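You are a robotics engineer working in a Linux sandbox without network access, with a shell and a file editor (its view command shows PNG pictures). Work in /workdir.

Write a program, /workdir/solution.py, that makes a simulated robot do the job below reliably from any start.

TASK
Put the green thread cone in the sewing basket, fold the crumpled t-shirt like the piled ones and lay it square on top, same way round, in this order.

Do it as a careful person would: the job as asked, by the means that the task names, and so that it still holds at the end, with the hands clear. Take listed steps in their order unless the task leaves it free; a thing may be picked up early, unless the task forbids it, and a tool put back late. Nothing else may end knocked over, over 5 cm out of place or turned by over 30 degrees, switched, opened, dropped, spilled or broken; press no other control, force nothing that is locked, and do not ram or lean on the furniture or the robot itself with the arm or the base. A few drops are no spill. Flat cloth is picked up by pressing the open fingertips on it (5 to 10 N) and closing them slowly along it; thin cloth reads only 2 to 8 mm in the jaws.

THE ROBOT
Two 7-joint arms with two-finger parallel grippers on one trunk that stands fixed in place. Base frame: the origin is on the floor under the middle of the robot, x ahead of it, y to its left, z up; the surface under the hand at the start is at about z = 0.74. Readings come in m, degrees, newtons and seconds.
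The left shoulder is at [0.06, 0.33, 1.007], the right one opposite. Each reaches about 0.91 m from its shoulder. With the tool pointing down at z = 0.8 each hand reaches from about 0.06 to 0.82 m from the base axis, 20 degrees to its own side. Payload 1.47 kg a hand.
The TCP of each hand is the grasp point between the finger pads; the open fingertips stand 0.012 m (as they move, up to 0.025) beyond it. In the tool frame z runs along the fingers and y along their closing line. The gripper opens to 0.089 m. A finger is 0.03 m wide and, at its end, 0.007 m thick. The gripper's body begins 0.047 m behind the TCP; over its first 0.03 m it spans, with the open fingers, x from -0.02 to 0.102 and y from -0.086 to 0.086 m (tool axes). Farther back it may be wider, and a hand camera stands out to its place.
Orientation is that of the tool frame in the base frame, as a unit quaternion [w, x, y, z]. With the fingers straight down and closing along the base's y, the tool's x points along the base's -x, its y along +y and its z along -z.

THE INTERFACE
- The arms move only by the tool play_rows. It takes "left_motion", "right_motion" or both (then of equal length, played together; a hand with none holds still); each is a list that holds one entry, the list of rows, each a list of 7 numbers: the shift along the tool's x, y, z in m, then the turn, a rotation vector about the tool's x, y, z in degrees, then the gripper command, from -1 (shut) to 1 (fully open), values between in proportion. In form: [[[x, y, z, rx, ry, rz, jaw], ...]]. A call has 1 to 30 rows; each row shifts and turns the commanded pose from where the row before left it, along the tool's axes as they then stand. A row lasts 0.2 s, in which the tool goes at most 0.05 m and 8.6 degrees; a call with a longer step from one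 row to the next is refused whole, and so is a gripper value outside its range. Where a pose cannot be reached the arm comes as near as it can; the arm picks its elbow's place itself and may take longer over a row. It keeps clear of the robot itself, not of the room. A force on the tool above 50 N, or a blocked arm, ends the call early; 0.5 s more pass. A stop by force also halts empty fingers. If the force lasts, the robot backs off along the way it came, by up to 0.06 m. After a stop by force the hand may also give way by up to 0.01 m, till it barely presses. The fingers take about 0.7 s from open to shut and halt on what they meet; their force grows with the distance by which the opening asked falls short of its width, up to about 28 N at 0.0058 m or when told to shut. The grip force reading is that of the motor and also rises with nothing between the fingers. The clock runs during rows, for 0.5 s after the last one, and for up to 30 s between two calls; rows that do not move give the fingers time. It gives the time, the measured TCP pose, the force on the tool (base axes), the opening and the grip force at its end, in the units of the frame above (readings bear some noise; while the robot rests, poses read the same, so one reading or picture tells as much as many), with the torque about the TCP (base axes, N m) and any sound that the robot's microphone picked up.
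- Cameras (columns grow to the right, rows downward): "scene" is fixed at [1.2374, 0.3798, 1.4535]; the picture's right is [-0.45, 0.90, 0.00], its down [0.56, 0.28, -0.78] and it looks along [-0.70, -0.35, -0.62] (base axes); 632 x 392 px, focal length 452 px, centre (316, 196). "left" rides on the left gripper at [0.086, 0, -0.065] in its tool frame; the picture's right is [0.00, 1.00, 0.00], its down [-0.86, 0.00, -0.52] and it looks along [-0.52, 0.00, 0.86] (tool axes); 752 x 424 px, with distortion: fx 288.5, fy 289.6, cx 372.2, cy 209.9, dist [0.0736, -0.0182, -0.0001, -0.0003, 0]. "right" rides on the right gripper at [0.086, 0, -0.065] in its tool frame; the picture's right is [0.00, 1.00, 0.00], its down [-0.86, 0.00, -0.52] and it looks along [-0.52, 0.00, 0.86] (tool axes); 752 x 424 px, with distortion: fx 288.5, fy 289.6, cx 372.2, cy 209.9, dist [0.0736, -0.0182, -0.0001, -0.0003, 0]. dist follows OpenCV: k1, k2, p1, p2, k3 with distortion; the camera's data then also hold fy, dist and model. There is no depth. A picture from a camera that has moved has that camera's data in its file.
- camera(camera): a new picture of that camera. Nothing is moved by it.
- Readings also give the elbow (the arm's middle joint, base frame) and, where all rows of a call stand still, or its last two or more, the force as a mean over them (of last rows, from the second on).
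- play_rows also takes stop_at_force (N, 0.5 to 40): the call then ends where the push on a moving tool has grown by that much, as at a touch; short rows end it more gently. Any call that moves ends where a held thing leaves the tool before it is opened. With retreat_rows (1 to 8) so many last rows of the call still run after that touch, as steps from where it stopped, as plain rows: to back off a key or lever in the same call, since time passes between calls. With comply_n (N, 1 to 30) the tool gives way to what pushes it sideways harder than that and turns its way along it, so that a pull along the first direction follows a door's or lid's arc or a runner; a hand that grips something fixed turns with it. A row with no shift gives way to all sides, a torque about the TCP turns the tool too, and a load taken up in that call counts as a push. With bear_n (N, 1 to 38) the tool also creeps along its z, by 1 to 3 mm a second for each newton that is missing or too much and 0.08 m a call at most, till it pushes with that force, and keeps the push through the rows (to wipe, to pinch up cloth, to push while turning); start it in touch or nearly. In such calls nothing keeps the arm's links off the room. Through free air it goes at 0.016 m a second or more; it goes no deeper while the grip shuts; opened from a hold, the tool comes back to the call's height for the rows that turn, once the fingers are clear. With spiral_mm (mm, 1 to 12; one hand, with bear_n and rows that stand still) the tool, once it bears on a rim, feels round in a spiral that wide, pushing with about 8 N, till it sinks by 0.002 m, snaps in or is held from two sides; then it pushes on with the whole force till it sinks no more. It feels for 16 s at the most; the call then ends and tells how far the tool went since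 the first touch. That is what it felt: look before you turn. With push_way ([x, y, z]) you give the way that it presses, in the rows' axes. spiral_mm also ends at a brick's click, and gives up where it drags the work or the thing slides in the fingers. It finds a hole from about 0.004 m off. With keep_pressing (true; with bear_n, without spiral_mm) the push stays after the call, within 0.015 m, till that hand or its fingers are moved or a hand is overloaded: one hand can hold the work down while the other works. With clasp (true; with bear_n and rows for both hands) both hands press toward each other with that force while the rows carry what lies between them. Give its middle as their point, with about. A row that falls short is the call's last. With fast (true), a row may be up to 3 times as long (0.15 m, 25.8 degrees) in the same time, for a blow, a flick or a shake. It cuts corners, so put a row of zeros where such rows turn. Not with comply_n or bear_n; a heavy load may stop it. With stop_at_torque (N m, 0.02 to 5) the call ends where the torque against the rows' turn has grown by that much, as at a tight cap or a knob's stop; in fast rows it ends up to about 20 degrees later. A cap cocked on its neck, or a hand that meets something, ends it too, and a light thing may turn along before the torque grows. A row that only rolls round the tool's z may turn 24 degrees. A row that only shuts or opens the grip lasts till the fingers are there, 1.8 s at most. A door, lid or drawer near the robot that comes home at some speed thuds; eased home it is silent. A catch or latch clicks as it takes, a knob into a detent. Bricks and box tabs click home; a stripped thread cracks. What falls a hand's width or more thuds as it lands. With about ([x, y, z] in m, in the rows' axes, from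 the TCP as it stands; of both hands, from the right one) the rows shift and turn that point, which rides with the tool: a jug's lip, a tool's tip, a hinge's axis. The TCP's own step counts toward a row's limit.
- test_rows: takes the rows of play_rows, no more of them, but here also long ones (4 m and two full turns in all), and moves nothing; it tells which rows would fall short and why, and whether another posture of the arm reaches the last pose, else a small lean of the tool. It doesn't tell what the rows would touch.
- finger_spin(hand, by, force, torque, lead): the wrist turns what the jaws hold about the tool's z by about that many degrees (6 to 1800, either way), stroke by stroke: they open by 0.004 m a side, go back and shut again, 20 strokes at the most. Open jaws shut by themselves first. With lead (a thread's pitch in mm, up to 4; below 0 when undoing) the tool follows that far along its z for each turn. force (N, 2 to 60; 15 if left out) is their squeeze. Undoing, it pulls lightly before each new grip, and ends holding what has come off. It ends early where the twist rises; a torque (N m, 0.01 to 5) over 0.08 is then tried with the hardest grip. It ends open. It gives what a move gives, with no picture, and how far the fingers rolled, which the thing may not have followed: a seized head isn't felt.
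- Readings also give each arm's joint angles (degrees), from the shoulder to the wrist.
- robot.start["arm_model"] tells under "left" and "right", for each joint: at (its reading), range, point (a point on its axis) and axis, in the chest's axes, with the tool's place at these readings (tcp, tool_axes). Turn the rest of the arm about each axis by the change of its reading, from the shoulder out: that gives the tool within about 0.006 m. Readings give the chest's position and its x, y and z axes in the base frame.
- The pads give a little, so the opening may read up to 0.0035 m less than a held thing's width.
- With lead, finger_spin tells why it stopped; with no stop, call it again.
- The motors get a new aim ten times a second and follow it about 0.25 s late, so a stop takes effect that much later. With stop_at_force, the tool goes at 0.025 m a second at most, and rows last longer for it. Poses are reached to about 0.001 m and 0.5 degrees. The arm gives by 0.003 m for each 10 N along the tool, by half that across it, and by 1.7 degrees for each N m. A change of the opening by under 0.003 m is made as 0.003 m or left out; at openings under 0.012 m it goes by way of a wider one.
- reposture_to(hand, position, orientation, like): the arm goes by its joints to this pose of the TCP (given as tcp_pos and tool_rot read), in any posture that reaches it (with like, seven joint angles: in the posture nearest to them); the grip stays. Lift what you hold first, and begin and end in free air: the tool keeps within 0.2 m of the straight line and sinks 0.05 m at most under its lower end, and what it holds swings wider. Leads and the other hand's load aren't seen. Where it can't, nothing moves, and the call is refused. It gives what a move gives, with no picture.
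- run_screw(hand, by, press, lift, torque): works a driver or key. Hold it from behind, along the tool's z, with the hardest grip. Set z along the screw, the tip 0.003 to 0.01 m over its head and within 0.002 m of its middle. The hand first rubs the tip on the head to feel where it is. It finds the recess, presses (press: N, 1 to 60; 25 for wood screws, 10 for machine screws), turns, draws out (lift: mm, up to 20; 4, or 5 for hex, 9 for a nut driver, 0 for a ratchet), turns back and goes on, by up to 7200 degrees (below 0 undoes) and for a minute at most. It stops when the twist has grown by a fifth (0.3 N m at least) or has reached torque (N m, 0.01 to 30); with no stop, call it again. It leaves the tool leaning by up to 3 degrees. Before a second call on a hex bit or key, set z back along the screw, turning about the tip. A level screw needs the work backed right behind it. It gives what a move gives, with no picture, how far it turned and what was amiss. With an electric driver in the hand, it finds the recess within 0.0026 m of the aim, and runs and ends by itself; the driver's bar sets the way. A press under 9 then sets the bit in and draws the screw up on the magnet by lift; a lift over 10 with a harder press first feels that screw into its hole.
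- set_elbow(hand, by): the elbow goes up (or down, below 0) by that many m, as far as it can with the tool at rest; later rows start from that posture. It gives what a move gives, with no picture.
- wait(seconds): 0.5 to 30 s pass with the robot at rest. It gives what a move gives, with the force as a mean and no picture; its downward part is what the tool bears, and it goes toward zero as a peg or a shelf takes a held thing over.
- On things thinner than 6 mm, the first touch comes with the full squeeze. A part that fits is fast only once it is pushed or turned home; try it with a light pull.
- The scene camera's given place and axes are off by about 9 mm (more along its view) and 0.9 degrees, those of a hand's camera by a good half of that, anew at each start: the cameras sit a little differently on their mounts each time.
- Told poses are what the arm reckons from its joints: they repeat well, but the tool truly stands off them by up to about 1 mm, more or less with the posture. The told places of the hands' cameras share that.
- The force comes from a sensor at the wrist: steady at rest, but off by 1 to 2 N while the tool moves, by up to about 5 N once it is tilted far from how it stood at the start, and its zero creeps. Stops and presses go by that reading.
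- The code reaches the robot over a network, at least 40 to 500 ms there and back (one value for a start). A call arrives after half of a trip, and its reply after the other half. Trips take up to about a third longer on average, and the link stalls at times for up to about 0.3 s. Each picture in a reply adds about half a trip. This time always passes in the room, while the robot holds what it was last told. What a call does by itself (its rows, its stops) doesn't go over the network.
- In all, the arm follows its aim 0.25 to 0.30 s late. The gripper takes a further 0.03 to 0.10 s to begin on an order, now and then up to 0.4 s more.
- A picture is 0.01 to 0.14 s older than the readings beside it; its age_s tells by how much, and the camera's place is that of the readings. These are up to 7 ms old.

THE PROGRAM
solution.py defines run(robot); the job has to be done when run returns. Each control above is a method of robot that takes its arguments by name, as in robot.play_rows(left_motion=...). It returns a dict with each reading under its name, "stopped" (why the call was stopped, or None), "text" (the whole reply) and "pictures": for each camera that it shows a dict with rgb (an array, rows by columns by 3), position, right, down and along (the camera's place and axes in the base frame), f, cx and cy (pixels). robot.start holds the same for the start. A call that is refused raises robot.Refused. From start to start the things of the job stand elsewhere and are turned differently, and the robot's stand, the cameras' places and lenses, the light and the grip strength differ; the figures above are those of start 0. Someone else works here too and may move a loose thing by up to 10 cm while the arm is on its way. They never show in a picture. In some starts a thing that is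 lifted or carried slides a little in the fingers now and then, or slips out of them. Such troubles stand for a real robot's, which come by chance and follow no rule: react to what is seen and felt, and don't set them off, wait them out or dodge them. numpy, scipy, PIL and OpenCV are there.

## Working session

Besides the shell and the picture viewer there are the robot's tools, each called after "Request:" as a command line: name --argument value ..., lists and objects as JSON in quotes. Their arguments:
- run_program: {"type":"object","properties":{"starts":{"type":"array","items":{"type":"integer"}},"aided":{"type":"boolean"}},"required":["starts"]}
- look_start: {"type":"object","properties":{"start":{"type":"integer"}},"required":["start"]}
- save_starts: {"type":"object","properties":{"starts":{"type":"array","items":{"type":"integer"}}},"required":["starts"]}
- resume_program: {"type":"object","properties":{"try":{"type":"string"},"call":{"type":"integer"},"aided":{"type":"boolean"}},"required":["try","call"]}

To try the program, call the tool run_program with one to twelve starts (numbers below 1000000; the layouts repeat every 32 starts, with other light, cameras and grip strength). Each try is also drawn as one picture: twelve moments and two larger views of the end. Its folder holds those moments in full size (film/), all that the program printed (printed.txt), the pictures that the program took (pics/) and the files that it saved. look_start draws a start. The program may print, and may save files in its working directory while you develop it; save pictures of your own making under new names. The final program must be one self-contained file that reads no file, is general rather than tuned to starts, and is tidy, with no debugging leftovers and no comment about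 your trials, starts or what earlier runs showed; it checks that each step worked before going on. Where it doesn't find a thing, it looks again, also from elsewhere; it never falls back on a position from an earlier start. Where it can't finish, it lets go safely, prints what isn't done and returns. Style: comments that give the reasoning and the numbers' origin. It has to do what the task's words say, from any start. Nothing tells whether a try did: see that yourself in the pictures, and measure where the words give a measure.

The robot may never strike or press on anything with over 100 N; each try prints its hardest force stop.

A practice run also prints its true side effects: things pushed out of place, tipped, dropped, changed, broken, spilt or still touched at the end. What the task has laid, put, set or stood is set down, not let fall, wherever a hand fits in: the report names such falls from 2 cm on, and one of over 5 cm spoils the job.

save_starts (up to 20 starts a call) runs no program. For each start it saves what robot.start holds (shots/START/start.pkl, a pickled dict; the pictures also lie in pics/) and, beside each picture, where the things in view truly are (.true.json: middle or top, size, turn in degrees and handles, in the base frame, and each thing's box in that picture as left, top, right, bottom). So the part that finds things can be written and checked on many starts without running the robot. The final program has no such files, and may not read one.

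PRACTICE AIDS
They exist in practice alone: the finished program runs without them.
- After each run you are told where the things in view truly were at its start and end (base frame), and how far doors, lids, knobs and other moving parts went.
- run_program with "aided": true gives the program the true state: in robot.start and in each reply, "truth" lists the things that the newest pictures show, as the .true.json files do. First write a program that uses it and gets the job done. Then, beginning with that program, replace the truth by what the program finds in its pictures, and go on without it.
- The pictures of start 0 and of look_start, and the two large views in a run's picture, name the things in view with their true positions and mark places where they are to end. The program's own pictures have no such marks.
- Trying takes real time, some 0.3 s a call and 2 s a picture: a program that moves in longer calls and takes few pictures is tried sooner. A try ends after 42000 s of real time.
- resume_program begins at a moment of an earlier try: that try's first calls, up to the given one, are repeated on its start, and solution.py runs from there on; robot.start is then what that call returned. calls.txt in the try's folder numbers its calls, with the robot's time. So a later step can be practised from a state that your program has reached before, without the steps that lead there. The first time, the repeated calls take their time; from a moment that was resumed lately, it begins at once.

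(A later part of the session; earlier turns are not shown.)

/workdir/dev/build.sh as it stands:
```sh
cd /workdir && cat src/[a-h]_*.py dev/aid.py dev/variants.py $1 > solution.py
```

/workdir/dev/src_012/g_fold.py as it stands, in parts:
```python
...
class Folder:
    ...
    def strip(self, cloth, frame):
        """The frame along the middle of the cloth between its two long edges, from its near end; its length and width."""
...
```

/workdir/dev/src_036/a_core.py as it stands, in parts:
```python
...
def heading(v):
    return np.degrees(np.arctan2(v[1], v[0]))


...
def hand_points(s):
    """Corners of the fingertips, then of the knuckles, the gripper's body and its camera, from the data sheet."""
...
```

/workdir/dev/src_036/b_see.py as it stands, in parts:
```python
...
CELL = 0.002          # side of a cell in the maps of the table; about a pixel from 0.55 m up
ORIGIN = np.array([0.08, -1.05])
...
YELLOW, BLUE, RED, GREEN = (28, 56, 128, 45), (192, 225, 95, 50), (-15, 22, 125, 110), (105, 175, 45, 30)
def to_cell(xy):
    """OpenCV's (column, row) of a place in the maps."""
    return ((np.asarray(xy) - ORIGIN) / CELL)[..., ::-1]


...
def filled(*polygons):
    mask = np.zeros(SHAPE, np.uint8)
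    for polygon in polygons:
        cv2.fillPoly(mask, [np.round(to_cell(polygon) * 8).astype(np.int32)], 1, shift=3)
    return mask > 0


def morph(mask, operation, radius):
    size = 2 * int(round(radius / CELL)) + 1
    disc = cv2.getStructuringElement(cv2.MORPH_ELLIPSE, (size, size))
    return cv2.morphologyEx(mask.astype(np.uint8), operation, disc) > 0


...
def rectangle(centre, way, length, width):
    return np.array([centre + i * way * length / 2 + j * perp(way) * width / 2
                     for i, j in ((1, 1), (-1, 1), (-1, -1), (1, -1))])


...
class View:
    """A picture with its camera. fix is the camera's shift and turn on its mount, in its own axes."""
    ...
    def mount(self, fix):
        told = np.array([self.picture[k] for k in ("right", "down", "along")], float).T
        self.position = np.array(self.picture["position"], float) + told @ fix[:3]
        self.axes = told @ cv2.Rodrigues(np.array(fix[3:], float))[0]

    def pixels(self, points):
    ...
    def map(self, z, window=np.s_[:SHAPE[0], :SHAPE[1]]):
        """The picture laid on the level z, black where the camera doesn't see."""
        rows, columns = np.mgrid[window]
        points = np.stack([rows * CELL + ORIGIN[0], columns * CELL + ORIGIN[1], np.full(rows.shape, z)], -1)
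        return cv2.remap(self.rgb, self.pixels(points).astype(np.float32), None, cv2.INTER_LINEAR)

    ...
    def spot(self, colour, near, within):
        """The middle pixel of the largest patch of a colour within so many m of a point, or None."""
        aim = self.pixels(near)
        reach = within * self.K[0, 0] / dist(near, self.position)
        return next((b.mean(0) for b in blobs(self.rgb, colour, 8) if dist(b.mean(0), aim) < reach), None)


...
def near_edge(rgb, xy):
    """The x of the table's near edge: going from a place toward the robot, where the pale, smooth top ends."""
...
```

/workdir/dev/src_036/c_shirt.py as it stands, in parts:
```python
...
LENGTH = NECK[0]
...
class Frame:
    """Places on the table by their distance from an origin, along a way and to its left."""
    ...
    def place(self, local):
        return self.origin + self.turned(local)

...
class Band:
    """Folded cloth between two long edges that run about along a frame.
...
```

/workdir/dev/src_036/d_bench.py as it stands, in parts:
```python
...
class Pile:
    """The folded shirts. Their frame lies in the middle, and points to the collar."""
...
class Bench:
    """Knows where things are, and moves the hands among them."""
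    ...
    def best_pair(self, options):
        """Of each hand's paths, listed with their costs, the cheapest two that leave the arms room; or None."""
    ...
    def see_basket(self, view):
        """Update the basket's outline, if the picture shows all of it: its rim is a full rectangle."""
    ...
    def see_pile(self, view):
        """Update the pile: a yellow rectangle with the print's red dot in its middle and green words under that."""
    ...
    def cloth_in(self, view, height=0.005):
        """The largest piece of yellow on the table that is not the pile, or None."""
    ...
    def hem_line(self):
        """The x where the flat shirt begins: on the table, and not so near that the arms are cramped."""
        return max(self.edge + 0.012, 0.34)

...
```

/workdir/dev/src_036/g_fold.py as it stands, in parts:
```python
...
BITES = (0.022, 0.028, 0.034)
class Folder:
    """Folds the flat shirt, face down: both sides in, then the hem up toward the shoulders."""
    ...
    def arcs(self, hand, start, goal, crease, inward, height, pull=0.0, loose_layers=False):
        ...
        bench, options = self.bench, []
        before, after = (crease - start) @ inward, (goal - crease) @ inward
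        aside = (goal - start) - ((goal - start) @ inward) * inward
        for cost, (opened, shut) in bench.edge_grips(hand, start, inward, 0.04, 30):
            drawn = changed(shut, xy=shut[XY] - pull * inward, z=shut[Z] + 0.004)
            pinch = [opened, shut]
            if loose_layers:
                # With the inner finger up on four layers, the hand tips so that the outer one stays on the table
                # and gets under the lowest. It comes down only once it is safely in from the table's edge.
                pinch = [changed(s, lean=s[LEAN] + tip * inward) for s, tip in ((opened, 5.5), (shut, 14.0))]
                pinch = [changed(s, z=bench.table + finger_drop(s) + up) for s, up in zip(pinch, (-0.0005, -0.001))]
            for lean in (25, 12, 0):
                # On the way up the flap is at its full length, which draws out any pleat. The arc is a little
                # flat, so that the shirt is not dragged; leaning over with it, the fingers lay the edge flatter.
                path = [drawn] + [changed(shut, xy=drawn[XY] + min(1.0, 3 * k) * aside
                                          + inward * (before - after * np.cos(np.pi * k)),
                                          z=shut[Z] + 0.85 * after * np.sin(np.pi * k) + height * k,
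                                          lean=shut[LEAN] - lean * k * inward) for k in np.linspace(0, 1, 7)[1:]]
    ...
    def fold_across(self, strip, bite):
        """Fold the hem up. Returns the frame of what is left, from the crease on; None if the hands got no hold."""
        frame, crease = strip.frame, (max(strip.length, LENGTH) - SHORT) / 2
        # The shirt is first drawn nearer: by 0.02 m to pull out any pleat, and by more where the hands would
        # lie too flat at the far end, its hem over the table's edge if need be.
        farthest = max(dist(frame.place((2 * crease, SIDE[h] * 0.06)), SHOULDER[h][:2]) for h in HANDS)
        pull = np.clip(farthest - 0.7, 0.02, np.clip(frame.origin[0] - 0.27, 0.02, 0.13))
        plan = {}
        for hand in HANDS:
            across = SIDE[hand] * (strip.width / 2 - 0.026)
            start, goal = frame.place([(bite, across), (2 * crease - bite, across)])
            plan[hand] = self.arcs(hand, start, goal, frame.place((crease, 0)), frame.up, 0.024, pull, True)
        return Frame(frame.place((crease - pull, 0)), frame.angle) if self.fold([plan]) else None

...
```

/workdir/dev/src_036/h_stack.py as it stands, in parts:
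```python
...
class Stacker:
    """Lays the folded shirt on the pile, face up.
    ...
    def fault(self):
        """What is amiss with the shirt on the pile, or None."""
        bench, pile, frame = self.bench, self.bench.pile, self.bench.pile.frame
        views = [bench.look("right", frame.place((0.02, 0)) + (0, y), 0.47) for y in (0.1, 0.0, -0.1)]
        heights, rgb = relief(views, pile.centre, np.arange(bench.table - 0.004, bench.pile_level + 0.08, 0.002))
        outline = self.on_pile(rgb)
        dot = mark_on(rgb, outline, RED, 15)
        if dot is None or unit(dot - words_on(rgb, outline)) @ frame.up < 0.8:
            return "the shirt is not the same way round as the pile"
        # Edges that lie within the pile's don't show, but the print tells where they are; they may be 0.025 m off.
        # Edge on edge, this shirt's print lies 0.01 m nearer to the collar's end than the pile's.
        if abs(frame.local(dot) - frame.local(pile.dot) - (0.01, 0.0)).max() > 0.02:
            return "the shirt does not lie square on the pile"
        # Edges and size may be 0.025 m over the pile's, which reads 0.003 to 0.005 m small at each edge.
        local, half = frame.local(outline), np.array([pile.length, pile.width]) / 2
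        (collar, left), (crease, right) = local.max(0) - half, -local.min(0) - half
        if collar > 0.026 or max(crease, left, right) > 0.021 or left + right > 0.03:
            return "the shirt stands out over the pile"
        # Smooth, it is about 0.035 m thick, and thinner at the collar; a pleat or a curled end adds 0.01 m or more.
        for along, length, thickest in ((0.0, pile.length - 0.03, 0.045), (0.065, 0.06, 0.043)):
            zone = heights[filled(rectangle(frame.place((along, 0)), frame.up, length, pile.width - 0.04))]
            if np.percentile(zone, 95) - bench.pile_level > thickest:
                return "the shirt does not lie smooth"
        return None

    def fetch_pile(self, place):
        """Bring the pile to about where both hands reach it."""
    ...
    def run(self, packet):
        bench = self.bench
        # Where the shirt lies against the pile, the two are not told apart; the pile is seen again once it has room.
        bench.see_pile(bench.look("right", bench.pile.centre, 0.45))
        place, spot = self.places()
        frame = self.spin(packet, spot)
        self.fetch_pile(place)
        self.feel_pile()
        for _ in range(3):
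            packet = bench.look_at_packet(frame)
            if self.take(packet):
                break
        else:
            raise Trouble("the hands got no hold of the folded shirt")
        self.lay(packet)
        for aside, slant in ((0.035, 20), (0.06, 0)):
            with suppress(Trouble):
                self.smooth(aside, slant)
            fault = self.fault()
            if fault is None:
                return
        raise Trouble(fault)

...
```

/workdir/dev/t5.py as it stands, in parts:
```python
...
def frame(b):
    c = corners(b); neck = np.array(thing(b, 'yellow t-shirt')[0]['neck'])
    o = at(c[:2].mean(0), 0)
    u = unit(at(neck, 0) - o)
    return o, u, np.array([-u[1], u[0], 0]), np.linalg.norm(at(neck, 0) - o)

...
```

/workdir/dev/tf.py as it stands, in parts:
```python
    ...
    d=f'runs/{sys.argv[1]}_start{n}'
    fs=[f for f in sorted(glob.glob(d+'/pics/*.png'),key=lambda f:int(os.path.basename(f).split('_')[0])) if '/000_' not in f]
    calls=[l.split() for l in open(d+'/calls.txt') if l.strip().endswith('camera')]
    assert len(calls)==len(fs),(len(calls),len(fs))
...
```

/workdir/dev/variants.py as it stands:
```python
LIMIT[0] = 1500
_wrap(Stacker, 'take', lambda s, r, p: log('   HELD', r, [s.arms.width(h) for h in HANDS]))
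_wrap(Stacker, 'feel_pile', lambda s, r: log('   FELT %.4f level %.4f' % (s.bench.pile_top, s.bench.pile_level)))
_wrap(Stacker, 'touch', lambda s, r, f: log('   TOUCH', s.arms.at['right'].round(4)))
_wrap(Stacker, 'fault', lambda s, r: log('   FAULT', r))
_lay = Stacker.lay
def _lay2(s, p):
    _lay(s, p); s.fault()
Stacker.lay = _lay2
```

View /workdir/dev/v.png

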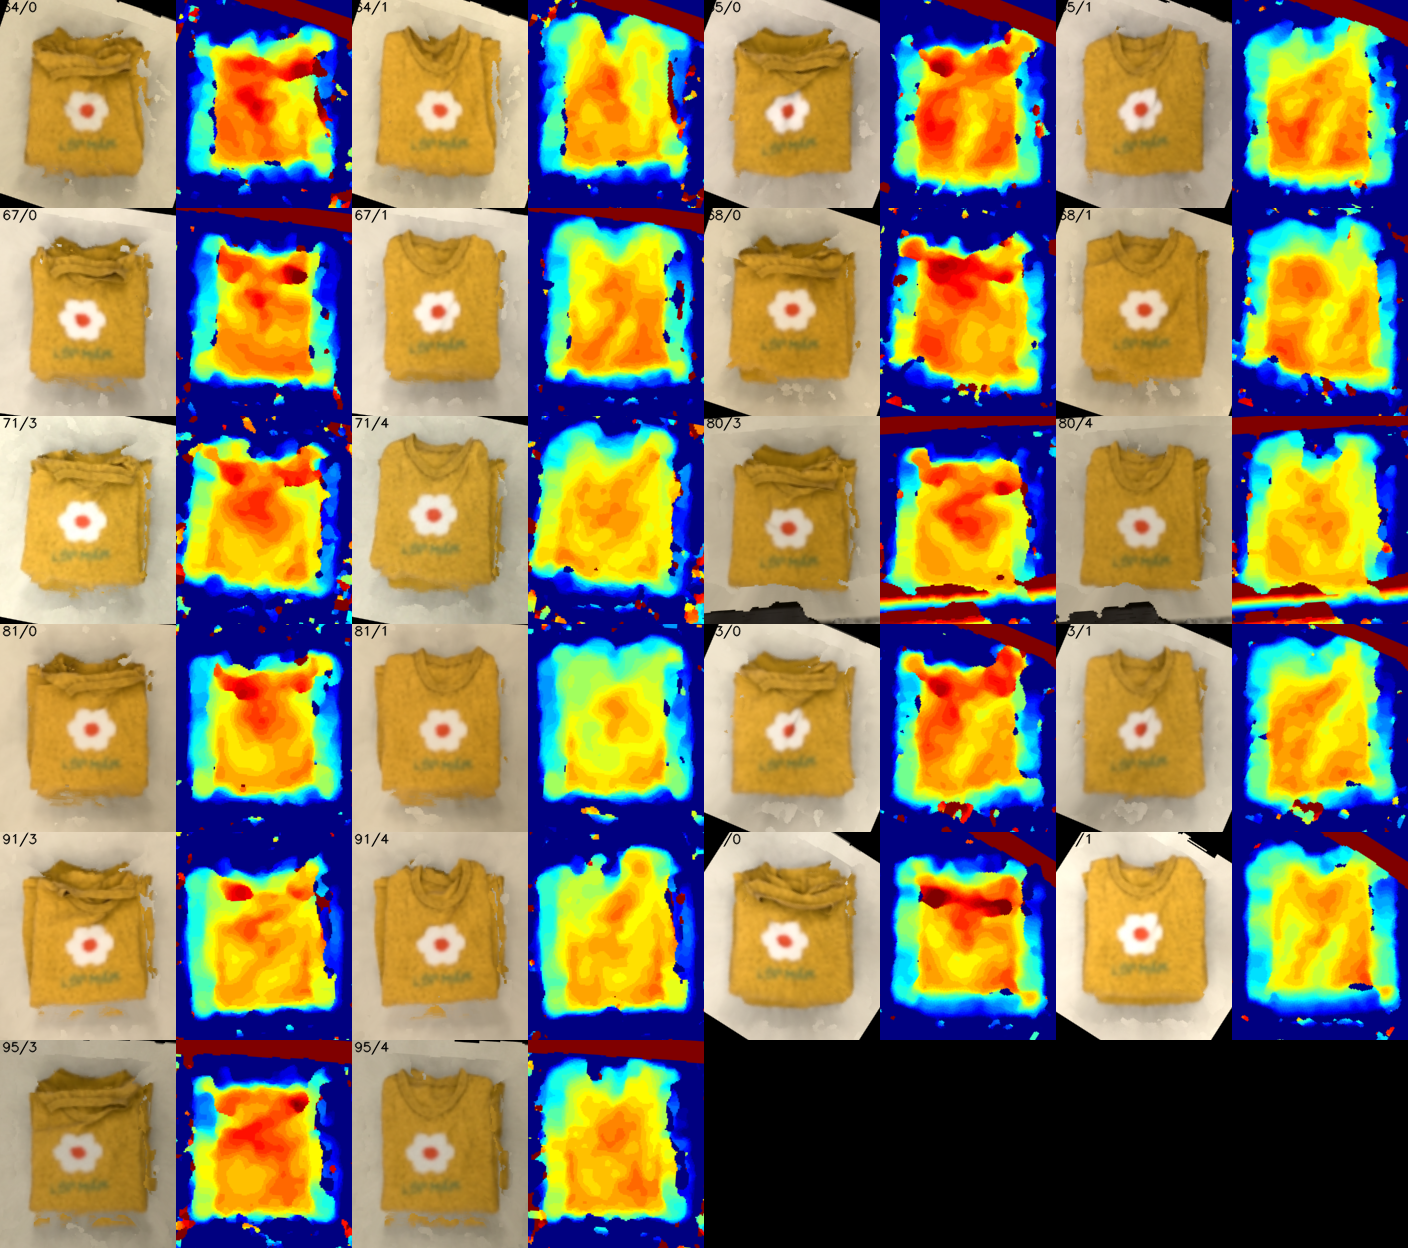

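```bash
cd /workdir; cat > dev/e322.py <<'EOF'
import sys,glob,os,json
exec(''.join(open(f).read() for f in sorted(glob.glob('src/[a-h]_*.py'))))
def load(f):
    p=json.load(open(f[:-4]+'.json')); p['rgb']=cv2.imread(f)[:,:,::-1].copy(); return p
d='runs/036_start322'
fs=[f for f in sorted(glob.glob(d+'/pics/*.png'),key=lambda f:int(os.path.basename(f).split('_')[0])) if '/000_' not in f]
C=[int(l.split()[0]) for l in open(d+'/calls.txt') if l.strip().endswith('camera')]
b=Bench.__new__(Bench); b.table=0.74; b.pile_level=0.775; b.pile=None; b.centre=np.array([0.55,0.0])
P=[load(f) for f in fs]; right=[i for i,f in enumerate(fs) if 'right' in f]
b.see_basket(View(P[0])); b.see_pile(View(P[right[0]]))
b.centre[1] = (b.basket[:, 1].min() + b.pile.outline[:, 1].max()) / 2
dot=np.r_[b.pile.dot,b.pile_level]; seen=[]
for i in right[1:8]:
    v=View(P[i]); px=v.spot(RED,dot,0.04)
    if px is not None: seen.append((v,px))
def misses(x):
    for v,_ in seen: v.mount(x[:6])
    return np.r_[np.ravel([v.pixels(x[6:])-p for v,p in seen])/0.5,x[:3]/0.005,x[3:6]/0.01,(x[6:]-dot)/0.02]
x=least_squares(misses,np.r_[np.zeros(6),dot],loss='soft_l1',x_scale=0.01).x; fix=x[:6]; b.pile_level=x[8]; b.pile_top=x[8]+0.008
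b.see_pile(View(P[right[8]],fix))
b.edge=near_edge(View(P[right[9]],fix).map(0.74),(0.55,b.centre[1])); b.centre[0]=b.hem_line()+LENGTH/2
print('edge',b.edge,'centre',b.centre)
b.arms=None
for c in (504,591):
    v=View(P[C.index(c)],fix); cloth=b.cloth_in(v); strip=Band(cloth,Frame((0.4,0.05),5)); print(c,strip.frame.origin,strip.frame.angle,strip.length,strip.width)
    m=v.map(0.74); val=cv2.cvtColor(m,cv2.COLOR_RGB2HSV_FULL)[...,2]
    F=Folder(b,None)
    def fold(plans):
        paths=b.best_pair(plans[0])[1]
        for h,p in paths.items():
            pts=hand_points(p[0])[:4]; col=int(to_cell(pts[0,:2])[0]); prof=val[:, col].astype(float); r0=int(to_cell((b.edge,0))[1])
            print(h,'open',p[0].round(3),'tips',pts.round(4).tolist()); print('   profile from x=%.3f'%(ORIGIN[0]+CELL*(r0-12)),val[r0-12:r0+12,col])
        return True
    F.fold=fold; F.fold_across(strip,0.022)
EOF
python3 dev/e322.py; grep -h -A3 "press:" runs/029_start64/log.txt | tail -40 | cut -c1-260
```

```text
edge 0.342 centre [0.567      0.11367704]
504 [0.36421837 0.04746459] 5.624633563653589 0.43542341078481656 0.1793801596717064
left open [ 3.63000e-01  1.05000e-01  7.45000e-01  6.45400e+00 -9.41300e+00
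  2.75625e+02  4.00000e-02] tips [[0.3369, 0.0906, 0.7442], [0.3903, 0.0964, 0.7493], [0.3348, 0.1142, 0.74], [0.3882, 0.1199, 0.7452]]
   profile from x=0.318 [ 37  37  38  37  37  38  38  38  38  37  45  87 147 175 179 173 166 160
 153 145 138 134 136 140]
right open [ 3.7400e-01 -1.6000e-02  7.4200e-01  5.4740e+00  5.3900e-01  9.5625e+01
  4.0000e-02] tips [[0.4, -0.001, 0.7447], [0.3465, -0.0062, 0.7395], [0.4024, -0.0248, 0.7447], [0.3489, -0.0301, 0.7395]]
   profile from x=0.318 [ 31  32  31  26  17  14  12  12  12  11  22  64 122 160 169 168 167 164
 161 157 151 146 143 141]
591 [0.36792696 0.03127037] 7.261077961928407 0.4354306666003745 0.18027471050430566
left open [ 3.63000e-01  9.40000e-02  7.44000e-01  4.10900e+00 -9.21400e+00
  2.62261e+02  4.00000e-02] tips [[0.3347, 0.0858, 0.7435], [0.388, 0.079, 0.7485], [0.338, 0.1093, 0.7399], [0.3913, 0.1025, 0.7449]]
   profile from x=0.318 [ 41  40  39  39  40  40  41  42  42  40  48  97 159 183 185 181 175 167
 161 157 155 152 144 128]
right open [ 3.8000e-01 -3.2000e-02  7.4200e-01  5.4560e+00  6.9500e-01  9.7261e+01
  4.0000e-02] tips [[0.4051, -0.0165, 0.7447], [0.3518, -0.0233, 0.7395], [0.4082, -0.0404, 0.7447], [0.3549, -0.0471, 0.7395]]
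   profile from x=0.318 [ 37  35  29  23  16   9   5   5   5   8  27  77 141 170 173 170 166 162
 156 150 144 139 134 128]
104 play pinch:951 t=160.7 r=20 l[0.458 0.156 0.767] F[ 0.3 -1.3  3.1] w0.0024 j[ 22  15   2 137  -1  28  45] r[ 0.471 -0.255  0.767] F[0.1 0.8 3.2] w0.0029 j[ 12  12  -2 140   1  27  18]
   TAKE corners True [array([0.454, 0.169]), array([ 0.469, -0.269])]
105 play lift:1412 t=162.4 r=26 l[0.458 0.14  0.895] F[ 0.2 -0.5 -0.1] w0.0024 j[ 22   0   3 130   0  50  46] r[ 0.471 -0.239  0.894] F[ 0.3  0.  -0.3] w0.0029 j[ 14  -4  -1 134   0  50  21]
--
115 play press:936 t=187.9 r=21 l[0.779 0.172 0.769] F[0.6 0.1 0.8] w0.0396 j[ 13  62  -2  57   6  52 -23] r[ 0.532 -0.197  0.766] F[-0.2 -0.6  2.6] w0.0400 j[ 23  23  -7 124   5  33  48]
116 play pinch:951 t=189.3 r=23 l[0.779 0.171 0.769] F[ 0.2 -1.3  2.4] w0.0024 j[ 13  62  -2  57   6  52 -23] r[ 0.532 -0.197  0.767] F[0.8 0.8 3.2] w0.0035 j[ 23  23  -7 124   5  33  48]
   TAKE sleeves False [array([ 0.523, -0.209]), array([0.785, 0.185])]
117 play lift:1412 t=191.0 r=32 l[0.767 0.157 0.895] F[ 0.3 -0.3 -0.1] w0.0024 j[ 14  49  -2  60   6  60 -21] r[ 0.542 -0.182  0.894] F[ 0.6  0.5 -0.2] w0.0035 j[ 25  11  -8 116   2  53  52]
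--
127 play press:936 t=214.0 r=15 l[0.732 0.061 0.771] F[ 0.  -0.3  2.4] w0.0405 j[ 15  59  10  63  -5  49 -21] r[0.383 0.08  0.768] F[ 0.1 -0.3  3.2] w0.0396 j[ 48  24   4 126 -12  22  28]
128 play pinch:951 t=215.4 r=18 l[0.732 0.06  0.772] F[ 0.1 -0.6  3.2] w0.0035 j[ 15  59  10  64  -5  49 -21] r[0.384 0.079 0.769] F[ 0.6 -0.9  4.5] w0.0029 j[ 48  24   4 126 -12  22  28]
   TAKE sleeves True [array([0.739, 0.072]), array([0.373, 0.088])]
129 play lift:1412 t=218.6 r=42 l[0.653 0.201 0.925] F[ 0.2 -0.2 -0.8] w0.0035 j[12 30 -1 83  3 68 25] r[ 0.467 -0.063  0.924] F[-0.2  0.1 -0.1] w0.0029 j[ 29   4   4 120   1  53 -61]
--
139 play press:936 t=243.8 r=10 l[0.412 0.082 0.766] F[ 0.1 -0.5  1.5] w0.0455 j[ 24  15  11 137  -6  28  42] r[ 0.425 -0.198  0.767] F[-0.4 -0.2  0.6] w0.0451 j[ 43   9 -22 146   7  26  12]
140 play pinch:951 t=246.2 r=37 l[0.412 0.082 0.767] F[ 0.7 -2.4  2.3] w0.0035 j[ 23  14  11 137  -5  28  41] r[ 0.424 -0.198  0.767] F[0.4 1.7 2.2] w0.0033 j[ 43   9 -22 146   7  25  13]
   TAKE hem True [array([0.409, 0.095]), array([ 0.421, -0.21 ])]
141 play lift:1412 t=247.8 r=20 l[0.412 0.071 0.895] F[ 0.4 -0.5 -0.7] w0.0035 j[ 23  -1  13 130   0  50  38] r[ 0.423 -0.187  0.894] F[ 0.1  0.  -0.8] w0.0033 j[ 43 -10 -21 140  -5  50  24]
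--
152 play press:936 t=275.6 r=17 l[0.434 0.154 0.767] F[-0.5  0.1  2.3] w0.0396 j[ 22  12   3 141  -2  27  16] r[0.735 0.131 0.769] F[-0.2 -1.2  1.3] w0.0400 j[ 45  69 -17  62   0  13  25]
153 play pinch:951 t=277.5 r=28 l[0.431 0.137 0.767] F[0.1 0.8 2.9] w0.0033 j[ 24  13   4 140  -3  28  19] r[0.74  0.115 0.769] F[ 0.3 -0.1  1.7] w0.0040 j[ 44  67 -16  65   0  11  24]
154 play fold:1572 t=281.0 r=47 l[0.417 0.061 0.774] F[ 0.3 -0.1  0.1] w0.0033 j[ 44  24   2 120 -27  54  54] r[ 0.712 -0.051  0.787] F[ 0.  -0.6 -0.9] w0.0040 j[-10  59  32 104 -24 -25   2]
155 play fold:1576 t=282.8 r=19 l[0.412 0.041 0.774] F[ 0.3  0.3 -0.3] w0.0205 j[ 45  26   3 117 -26  56  55] r[ 0.708 -0.069  0.786] F[ 0.2 -0.2 -1. ] w0.0200 j[-14  58  33 107 -26 -25   2]
--
167 play press:936 t=309.1 r=16 l[ 0.374 -0.142  0.767] F[-0.2 -0.3  1. ] w0.0396 j[ 35  37  24 104 -21  44  59] r[ 0.686 -0.241  0.768] F[-0.8  0.2  2. ] w0.0400 j[ 4 45  5 85 -4 50 22]
168 play pinch:951 t=310.9 r=27 l[ 0.378 -0.123  0.767] F[ 0.1 -0.1  2. ] w0.0035 j[ 33  35  24 108 -20  42  57] r[ 0.69  -0.225  0.769] F[-0.3 -1.1  2.8] w0.0040 j[ 6 46  5 83 -4 51 23]
169 play fold:1572 t=315.1 r=61 l[ 0.389 -0.065  0.775] F[-0.2 -0.7 -0.2] w0.0033 j[ -2  31  46 131   1  14  25] r[ 0.712 -0.085  0.788] F[ 0.  -0.3 -0.9] w0.0040 j[ 30  61  -5  56 -19  66  46]
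170 play fold:1576 t=317.1 r=21 l[ 0.393 -0.046  0.775] F[ 0.3 -0.8  0.2] w0.0205 j[ -6  30  48 133   2  15  23] r[ 0.714 -0.066  0.788] F[ 0.3 -1.1 -0.8] w0.0200 j[ 31  60  -5  58 -19  62  49]
--
179 play press:936 t=334.3 r=15 l[0.402 0.068 0.768] F[0.4 0.  0.7] w0.0400 j[  7  15  29 141 -24  23 134] r[ 0.373 -0.058  0.769] F[-0.1  0.1  0.3] w0.0400 j[ 30   9  11 149   8  13 121]
180 play pinch:951 t=336.1 r=30 l[0.416 0.064 0.768] F[-1.   0.7  4.9] w0.0040 j[ 15  14  18 143 -41  14 149] r[ 0.387 -0.056  0.768] F[-0.7 -0.2  4.1] w0.0035 j[ 46  11  -7 150 -17   5 143]
181 play fold:1572 t=343.1 r=139 l[0.663 0.01  0.79 ] F[ 0.  -0.6 -0.3] w0.0040 j[ 12  60  27  58 -18  68 111] r[ 0.641 -0.116  0.788] F[0.1 0.3 0.7] w0.0033 j[11 59  2 57 19 84 96]
182 play fold:1576 t=345.3 r=33 l[0.68  0.007 0.79 ] F[ 0.1 -0.3 -0.1] w0.0200 j[ 12  60  26  59 -18  63 110] r[ 0.658 -0.121  0.79 ] F[-0.1  0.8  0.5] w0.0200 j[10 58  2 58 19 80 94]
--
217 play press:936 t=422.1 r=37 l[0.485 0.106 0.759] F[ 0.4 -0.3  0.5] w0.0889 j[ 23  20   5 134  -1  18 -53] r[ 0.507 -0.045  0.758] F[ 0.4 -0.1  0.5] w0.0889 j[ 35  27  -3 122  12  24 103] 
   !! stopped in row 1 (left hand): the force on the tool changed by as much as was asked; the commanded pose now lies on the row's line, as far along as the tool got
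218 play press:936 t=423.1 r=20 r[ 0.506 -0.044  0.758] F[-0.3  0.7  0.7] w0.0889 j[ 36  27  -4 122  11  24 104]
219 play take:1859 t=426.4 r=93 l[0.517 0.111 0.772] F[-0.3 -0.2  6. ] w0.0103 j[ 29  20  -4 134 -10  10 -46] r[ 0.541 -0.039  0.77 ] F[0.  0.4 2.2] w0.0084 j[ 38  28  -6 122   9  15 105]
220 play take:1860 t=428.1 r=48 l[0.538 0.115 0.836] F[ 0.4 -0.2 -0.4] w0.0097 j[ 24  14   1 128  -4  25 -53] r[ 0.562 -0.035  0.837] F[ 0.1 -0.3 -0.6] w0.0079 j[ 38  23  -8 114   8  30 105]
   HELD True [0.0097, 0.0079]
```

```bash
cd /workdir; python3 - <<'EOF'
p='src/g_fold.py'; s=open(p).read()
a="""                # and gets under the lowest. It comes down only once it is safely in from the table's edge.
"""
b="""                # and gets under the lowest.
"""
assert a in s; s=s.replace(a,b)
a="""        pull = np.clip(farthest - 0.7, 0.02, np.clip(frame.origin[0] - 0.27, 0.02, 0.13))
"""
b=a+"""        # The outer finger starts 0.04 m behind the inner one; from beyond the table's edge it would catch on that.
        nearest = min(frame.place((0, side * strip.width / 2))[0] for side in (1, -1))
        bite = np.clip(self.bench.edge + 0.042 - nearest, bite, BITES[-1])
"""
assert a in s; s=s.replace(a,b); open(p,'w').write(s)
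p='src/h_stack.py'; s=open(p).read()
a=s[s.index("        # Smooth, it is about 0.035 m thick"):s.index("""                return "the shirt does not lie smooth\"""")]
b="""        # Smooth, it is about 0.035 m thick, and thinner at the collar; a pleat or a curled end adds 0.01 m or more.
        # In each zone a small share may be thicker, for the views are mismatched here and there.
        thickness = (heights - bench.pile_level) * morph(filled(outline), cv2.MORPH_ERODE, 0.004)
        for along, length, thickest, share in ((0.0, pile.length - 0.03, 0.045, 0.05), (0.065, 0.06, 0.043, 0.05),
                                               (0.09, 0.06, 0.04, 0.025)):
            zone = filled(rectangle(frame.place((along, 0)), frame.up, length, pile.width - 0.04))
            if (thickness[zone] > thickest).mean() > share:
"""
s=s.replace(a,b)
a="for aside, slant in ((0.035, 20), (0.06, 0)):"; assert a in s
s=s.replace(a,"for aside, slant in ((0.035, 20), (0.06, 0), (0.04, 0)):"); open(p,'w').write(s)
EOF
diff -r dev/src_036 src; awk 'length>120' src/*.py; python3 dev/e322.py | grep -v profile | cut -c1-200
cat > dev/chk.py <<'EOF'
# the real fault() on the saved inspections of a dev run
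import sys,pickle,glob
exec(''.join(open(f).read() for f in sorted(glob.glob('src/[a-h]_*.py'))))
for d in sorted(glob.glob('runs/029_start*')):
    fs=sorted(glob.glob(d+'/*_fault.pkl')); out=[]
    for i in range(0,len(fs)-2,3):
        P=[pickle.load(open(f,'rb')) for f in fs[i:i+3]]; st=P[0][3]; q=st['pile']
        b=Bench.__new__(Bench); b.table=0.74; b.pile_level=st['pile_level']; b.arms=None
        b.pile=Pile(Frame(q['centre'],heading(q['up'])),q['length'],q['width'],q['dot'])
        it=iter(P); b.look=lambda *a: View(next(it)[0],st['fix']['right'])
        out.append((Stacker(b).fault() or 'OK')[-14:])
    print(d,out)
EOF
python3 dev/chk.py; grep -h -E "^layout|SURVEY" runs/0[23]*/log.txt | awk '/^layout/{l=$2;next}{match($0,/edge.: [0-9.]+/); print l, substr($0,RSTART+7,5)}' | sort -n -u | tr '\n' ';'
```

```text
diff -r dev/src_036/g_fold.py src/g_fold.py
28c28
<                 # and gets under the lowest. It comes down only once it is safely in from the table's edge.
---
>                 # and gets under the lowest.
98a99,101
>         # The outer finger starts 0.04 m behind the inner one; from beyond the table's edge it would catch on that.
>         nearest = min(frame.place((0, side * strip.width / 2))[0] for side in (1, -1))
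>         bite = np.clip(self.bench.edge + 0.042 - nearest, bite, BITES[-1])
diff -r dev/src_036/h_stack.py src/h_stack.py
299,301c299,304
<         for along, length, thickest in ((0.0, pile.length - 0.03, 0.045), (0.065, 0.06, 0.043)):
<             zone = heights[filled(rectangle(frame.place((along, 0)), frame.up, length, pile.width - 0.04))]
<             if np.percentile(zone, 95) - bench.pile_level > thickest:
---
>         # In each zone a small share may be thicker, for the views are mismatched here and there.
>         thickness = (heights - bench.pile_level) * morph(filled(outline), cv2.MORPH_ERODE, 0.004)
>         for along, length, thickest, share in ((0.0, pile.length - 0.03, 0.045, 0.05), (0.065, 0.06, 0.043, 0.05),
>                                                (0.09, 0.06, 0.04, 0.025)):
>             zone = filled(rectangle(frame.place((along, 0)), frame.up, length, pile.width - 0.04))
>             if (thickness[zone] > thickest).mean() > share:
332c335
<         for aside, slant in ((0.035, 20), (0.06, 0)):
---
>         for aside, slant in ((0.035, 20), (0.06, 0), (0.04, 0)):
edge 0.342 centre [0.567      0.11367704]
504 [0.36421837 0.04746459] 5.624633563653589 0.43542341078481656 0.1793801596717064
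left open [ 3.69000e-01  1.06000e-01  7.45000e-01  6.45400e+00 -9.41300e+00
  2.75625e+02  4.00000e-02] tips [[0.3434, 0.0913, 0.7442], [0.3969, 0.097, 0.7493], [0.3413, 0.1148, 0.74], [0.3948, 0.1205, 0.7452]]
 153 145 138 134 136 140]
right open [ 3.8100e-01 -1.5000e-02  7.4200e-01  5.4740e+00  5.3900e-01  9.5625e+01
  4.0000e-02] tips [[0.4066, -0.0003, 0.7447], [0.3531, -0.0056, 0.7395], [0.4089, -0.0242, 0.7447], [0.3554, -0.0295, 0.7395]]
 161 157 151 146 143 141]
591 [0.36792696 0.03127037] 7.261077961928407 0.4354306666003745 0.18027471050430566
left open [ 3.68000e-01  9.50000e-02  7.44000e-01  4.10900e+00 -9.21400e+00
  2.62261e+02  4.00000e-02] tips [[0.3401, 0.0865, 0.7435], [0.3934, 0.0797, 0.7485], [0.3434, 0.11, 0.7399], [0.3968, 0.1032, 0.7449]]
 162 158 155 152 141 127]
right open [ 3.8500e-01 -3.1000e-02  7.4200e-01  5.4560e+00  6.9500e-01  9.7261e+01
  4.0000e-02] tips [[0.4106, -0.0159, 0.7447], [0.3572, -0.0226, 0.7395], [0.4136, -0.0397, 0.7447], [0.3603, -0.0465, 0.7395]]
 157 150 145 141 138 132]
runs/029_start64 ['not lie smooth', 'OK']
runs/029_start65 ['not lie smooth', 'OK']
runs/029_start67 ['not lie smooth', 'OK']
runs/029_start68 ['not lie smooth', 'OK']
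runs/029_start71 ['not lie smooth', 're on the pile', 're on the pile', 'not lie smooth', 'OK']
runs/029_start77 []
runs/029_start80 ['not lie smooth', 'OK', 're on the pile', 'not lie smooth', 'OK']
runs/029_start81 ['not lie smooth', 'OK']
runs/029_start83 ['not lie smooth', 'OK']
runs/029_start91 ['not lie smooth', 'not lie smooth', 're on the pile', 'not lie smooth', 'OK']
runs/029_start92 ['not lie smooth', 'OK']
runs/029_start95 ['re on the pile', 'OK', 're on the pile', 'not lie smooth', 'OK']
0 0.292; 0.188; 0.19,; 0.192; 0.194; 0.196; 0.238; 0.24,; 0.29,; 0.292; 0.34,; 0.344; 0.39,; 0.392;6 0.39,;7 0.24,;8 0.186;10 0.29,;11 0.296;12 0.246;13 0.196;15 0.192;16 0.188;20 0.24,;21 0.236;22 0.244;24 0.19,;25 0.198;26 0.292;27 0.186;28 0.39,;29 0.24,;30 0.392;31 0.19,;
```

```bash
cd /workdir; sleep 45; sh dev/build.sh; timeout 400 python3 dev/mock.py 2 line,sleeves,flatup,inline,sleeves,flat,half,strip,packet,none 2>&1 | tail -2 | cut -c1-400; cat src/[a-h]_*.py > solution.py; python3 -m py_compile solution.py
```

```text
Not done: fold the shirt and lay it on the pile (the shirt could not be taken off the pile again).
2 edge 0.36 y0 0.12 ([0.39, 0.02], 5.0) none time 604 calls 372 ['the shirt does not lie smooth run pile_shirt run', 'the shirt could not be taken off the pile again take_off pile_shirt run', 'the shirt could not be taken off the pile again take_off pile_shirt run', 'the shirt could not be taken off the pile again take_off pile_shirt run']
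```

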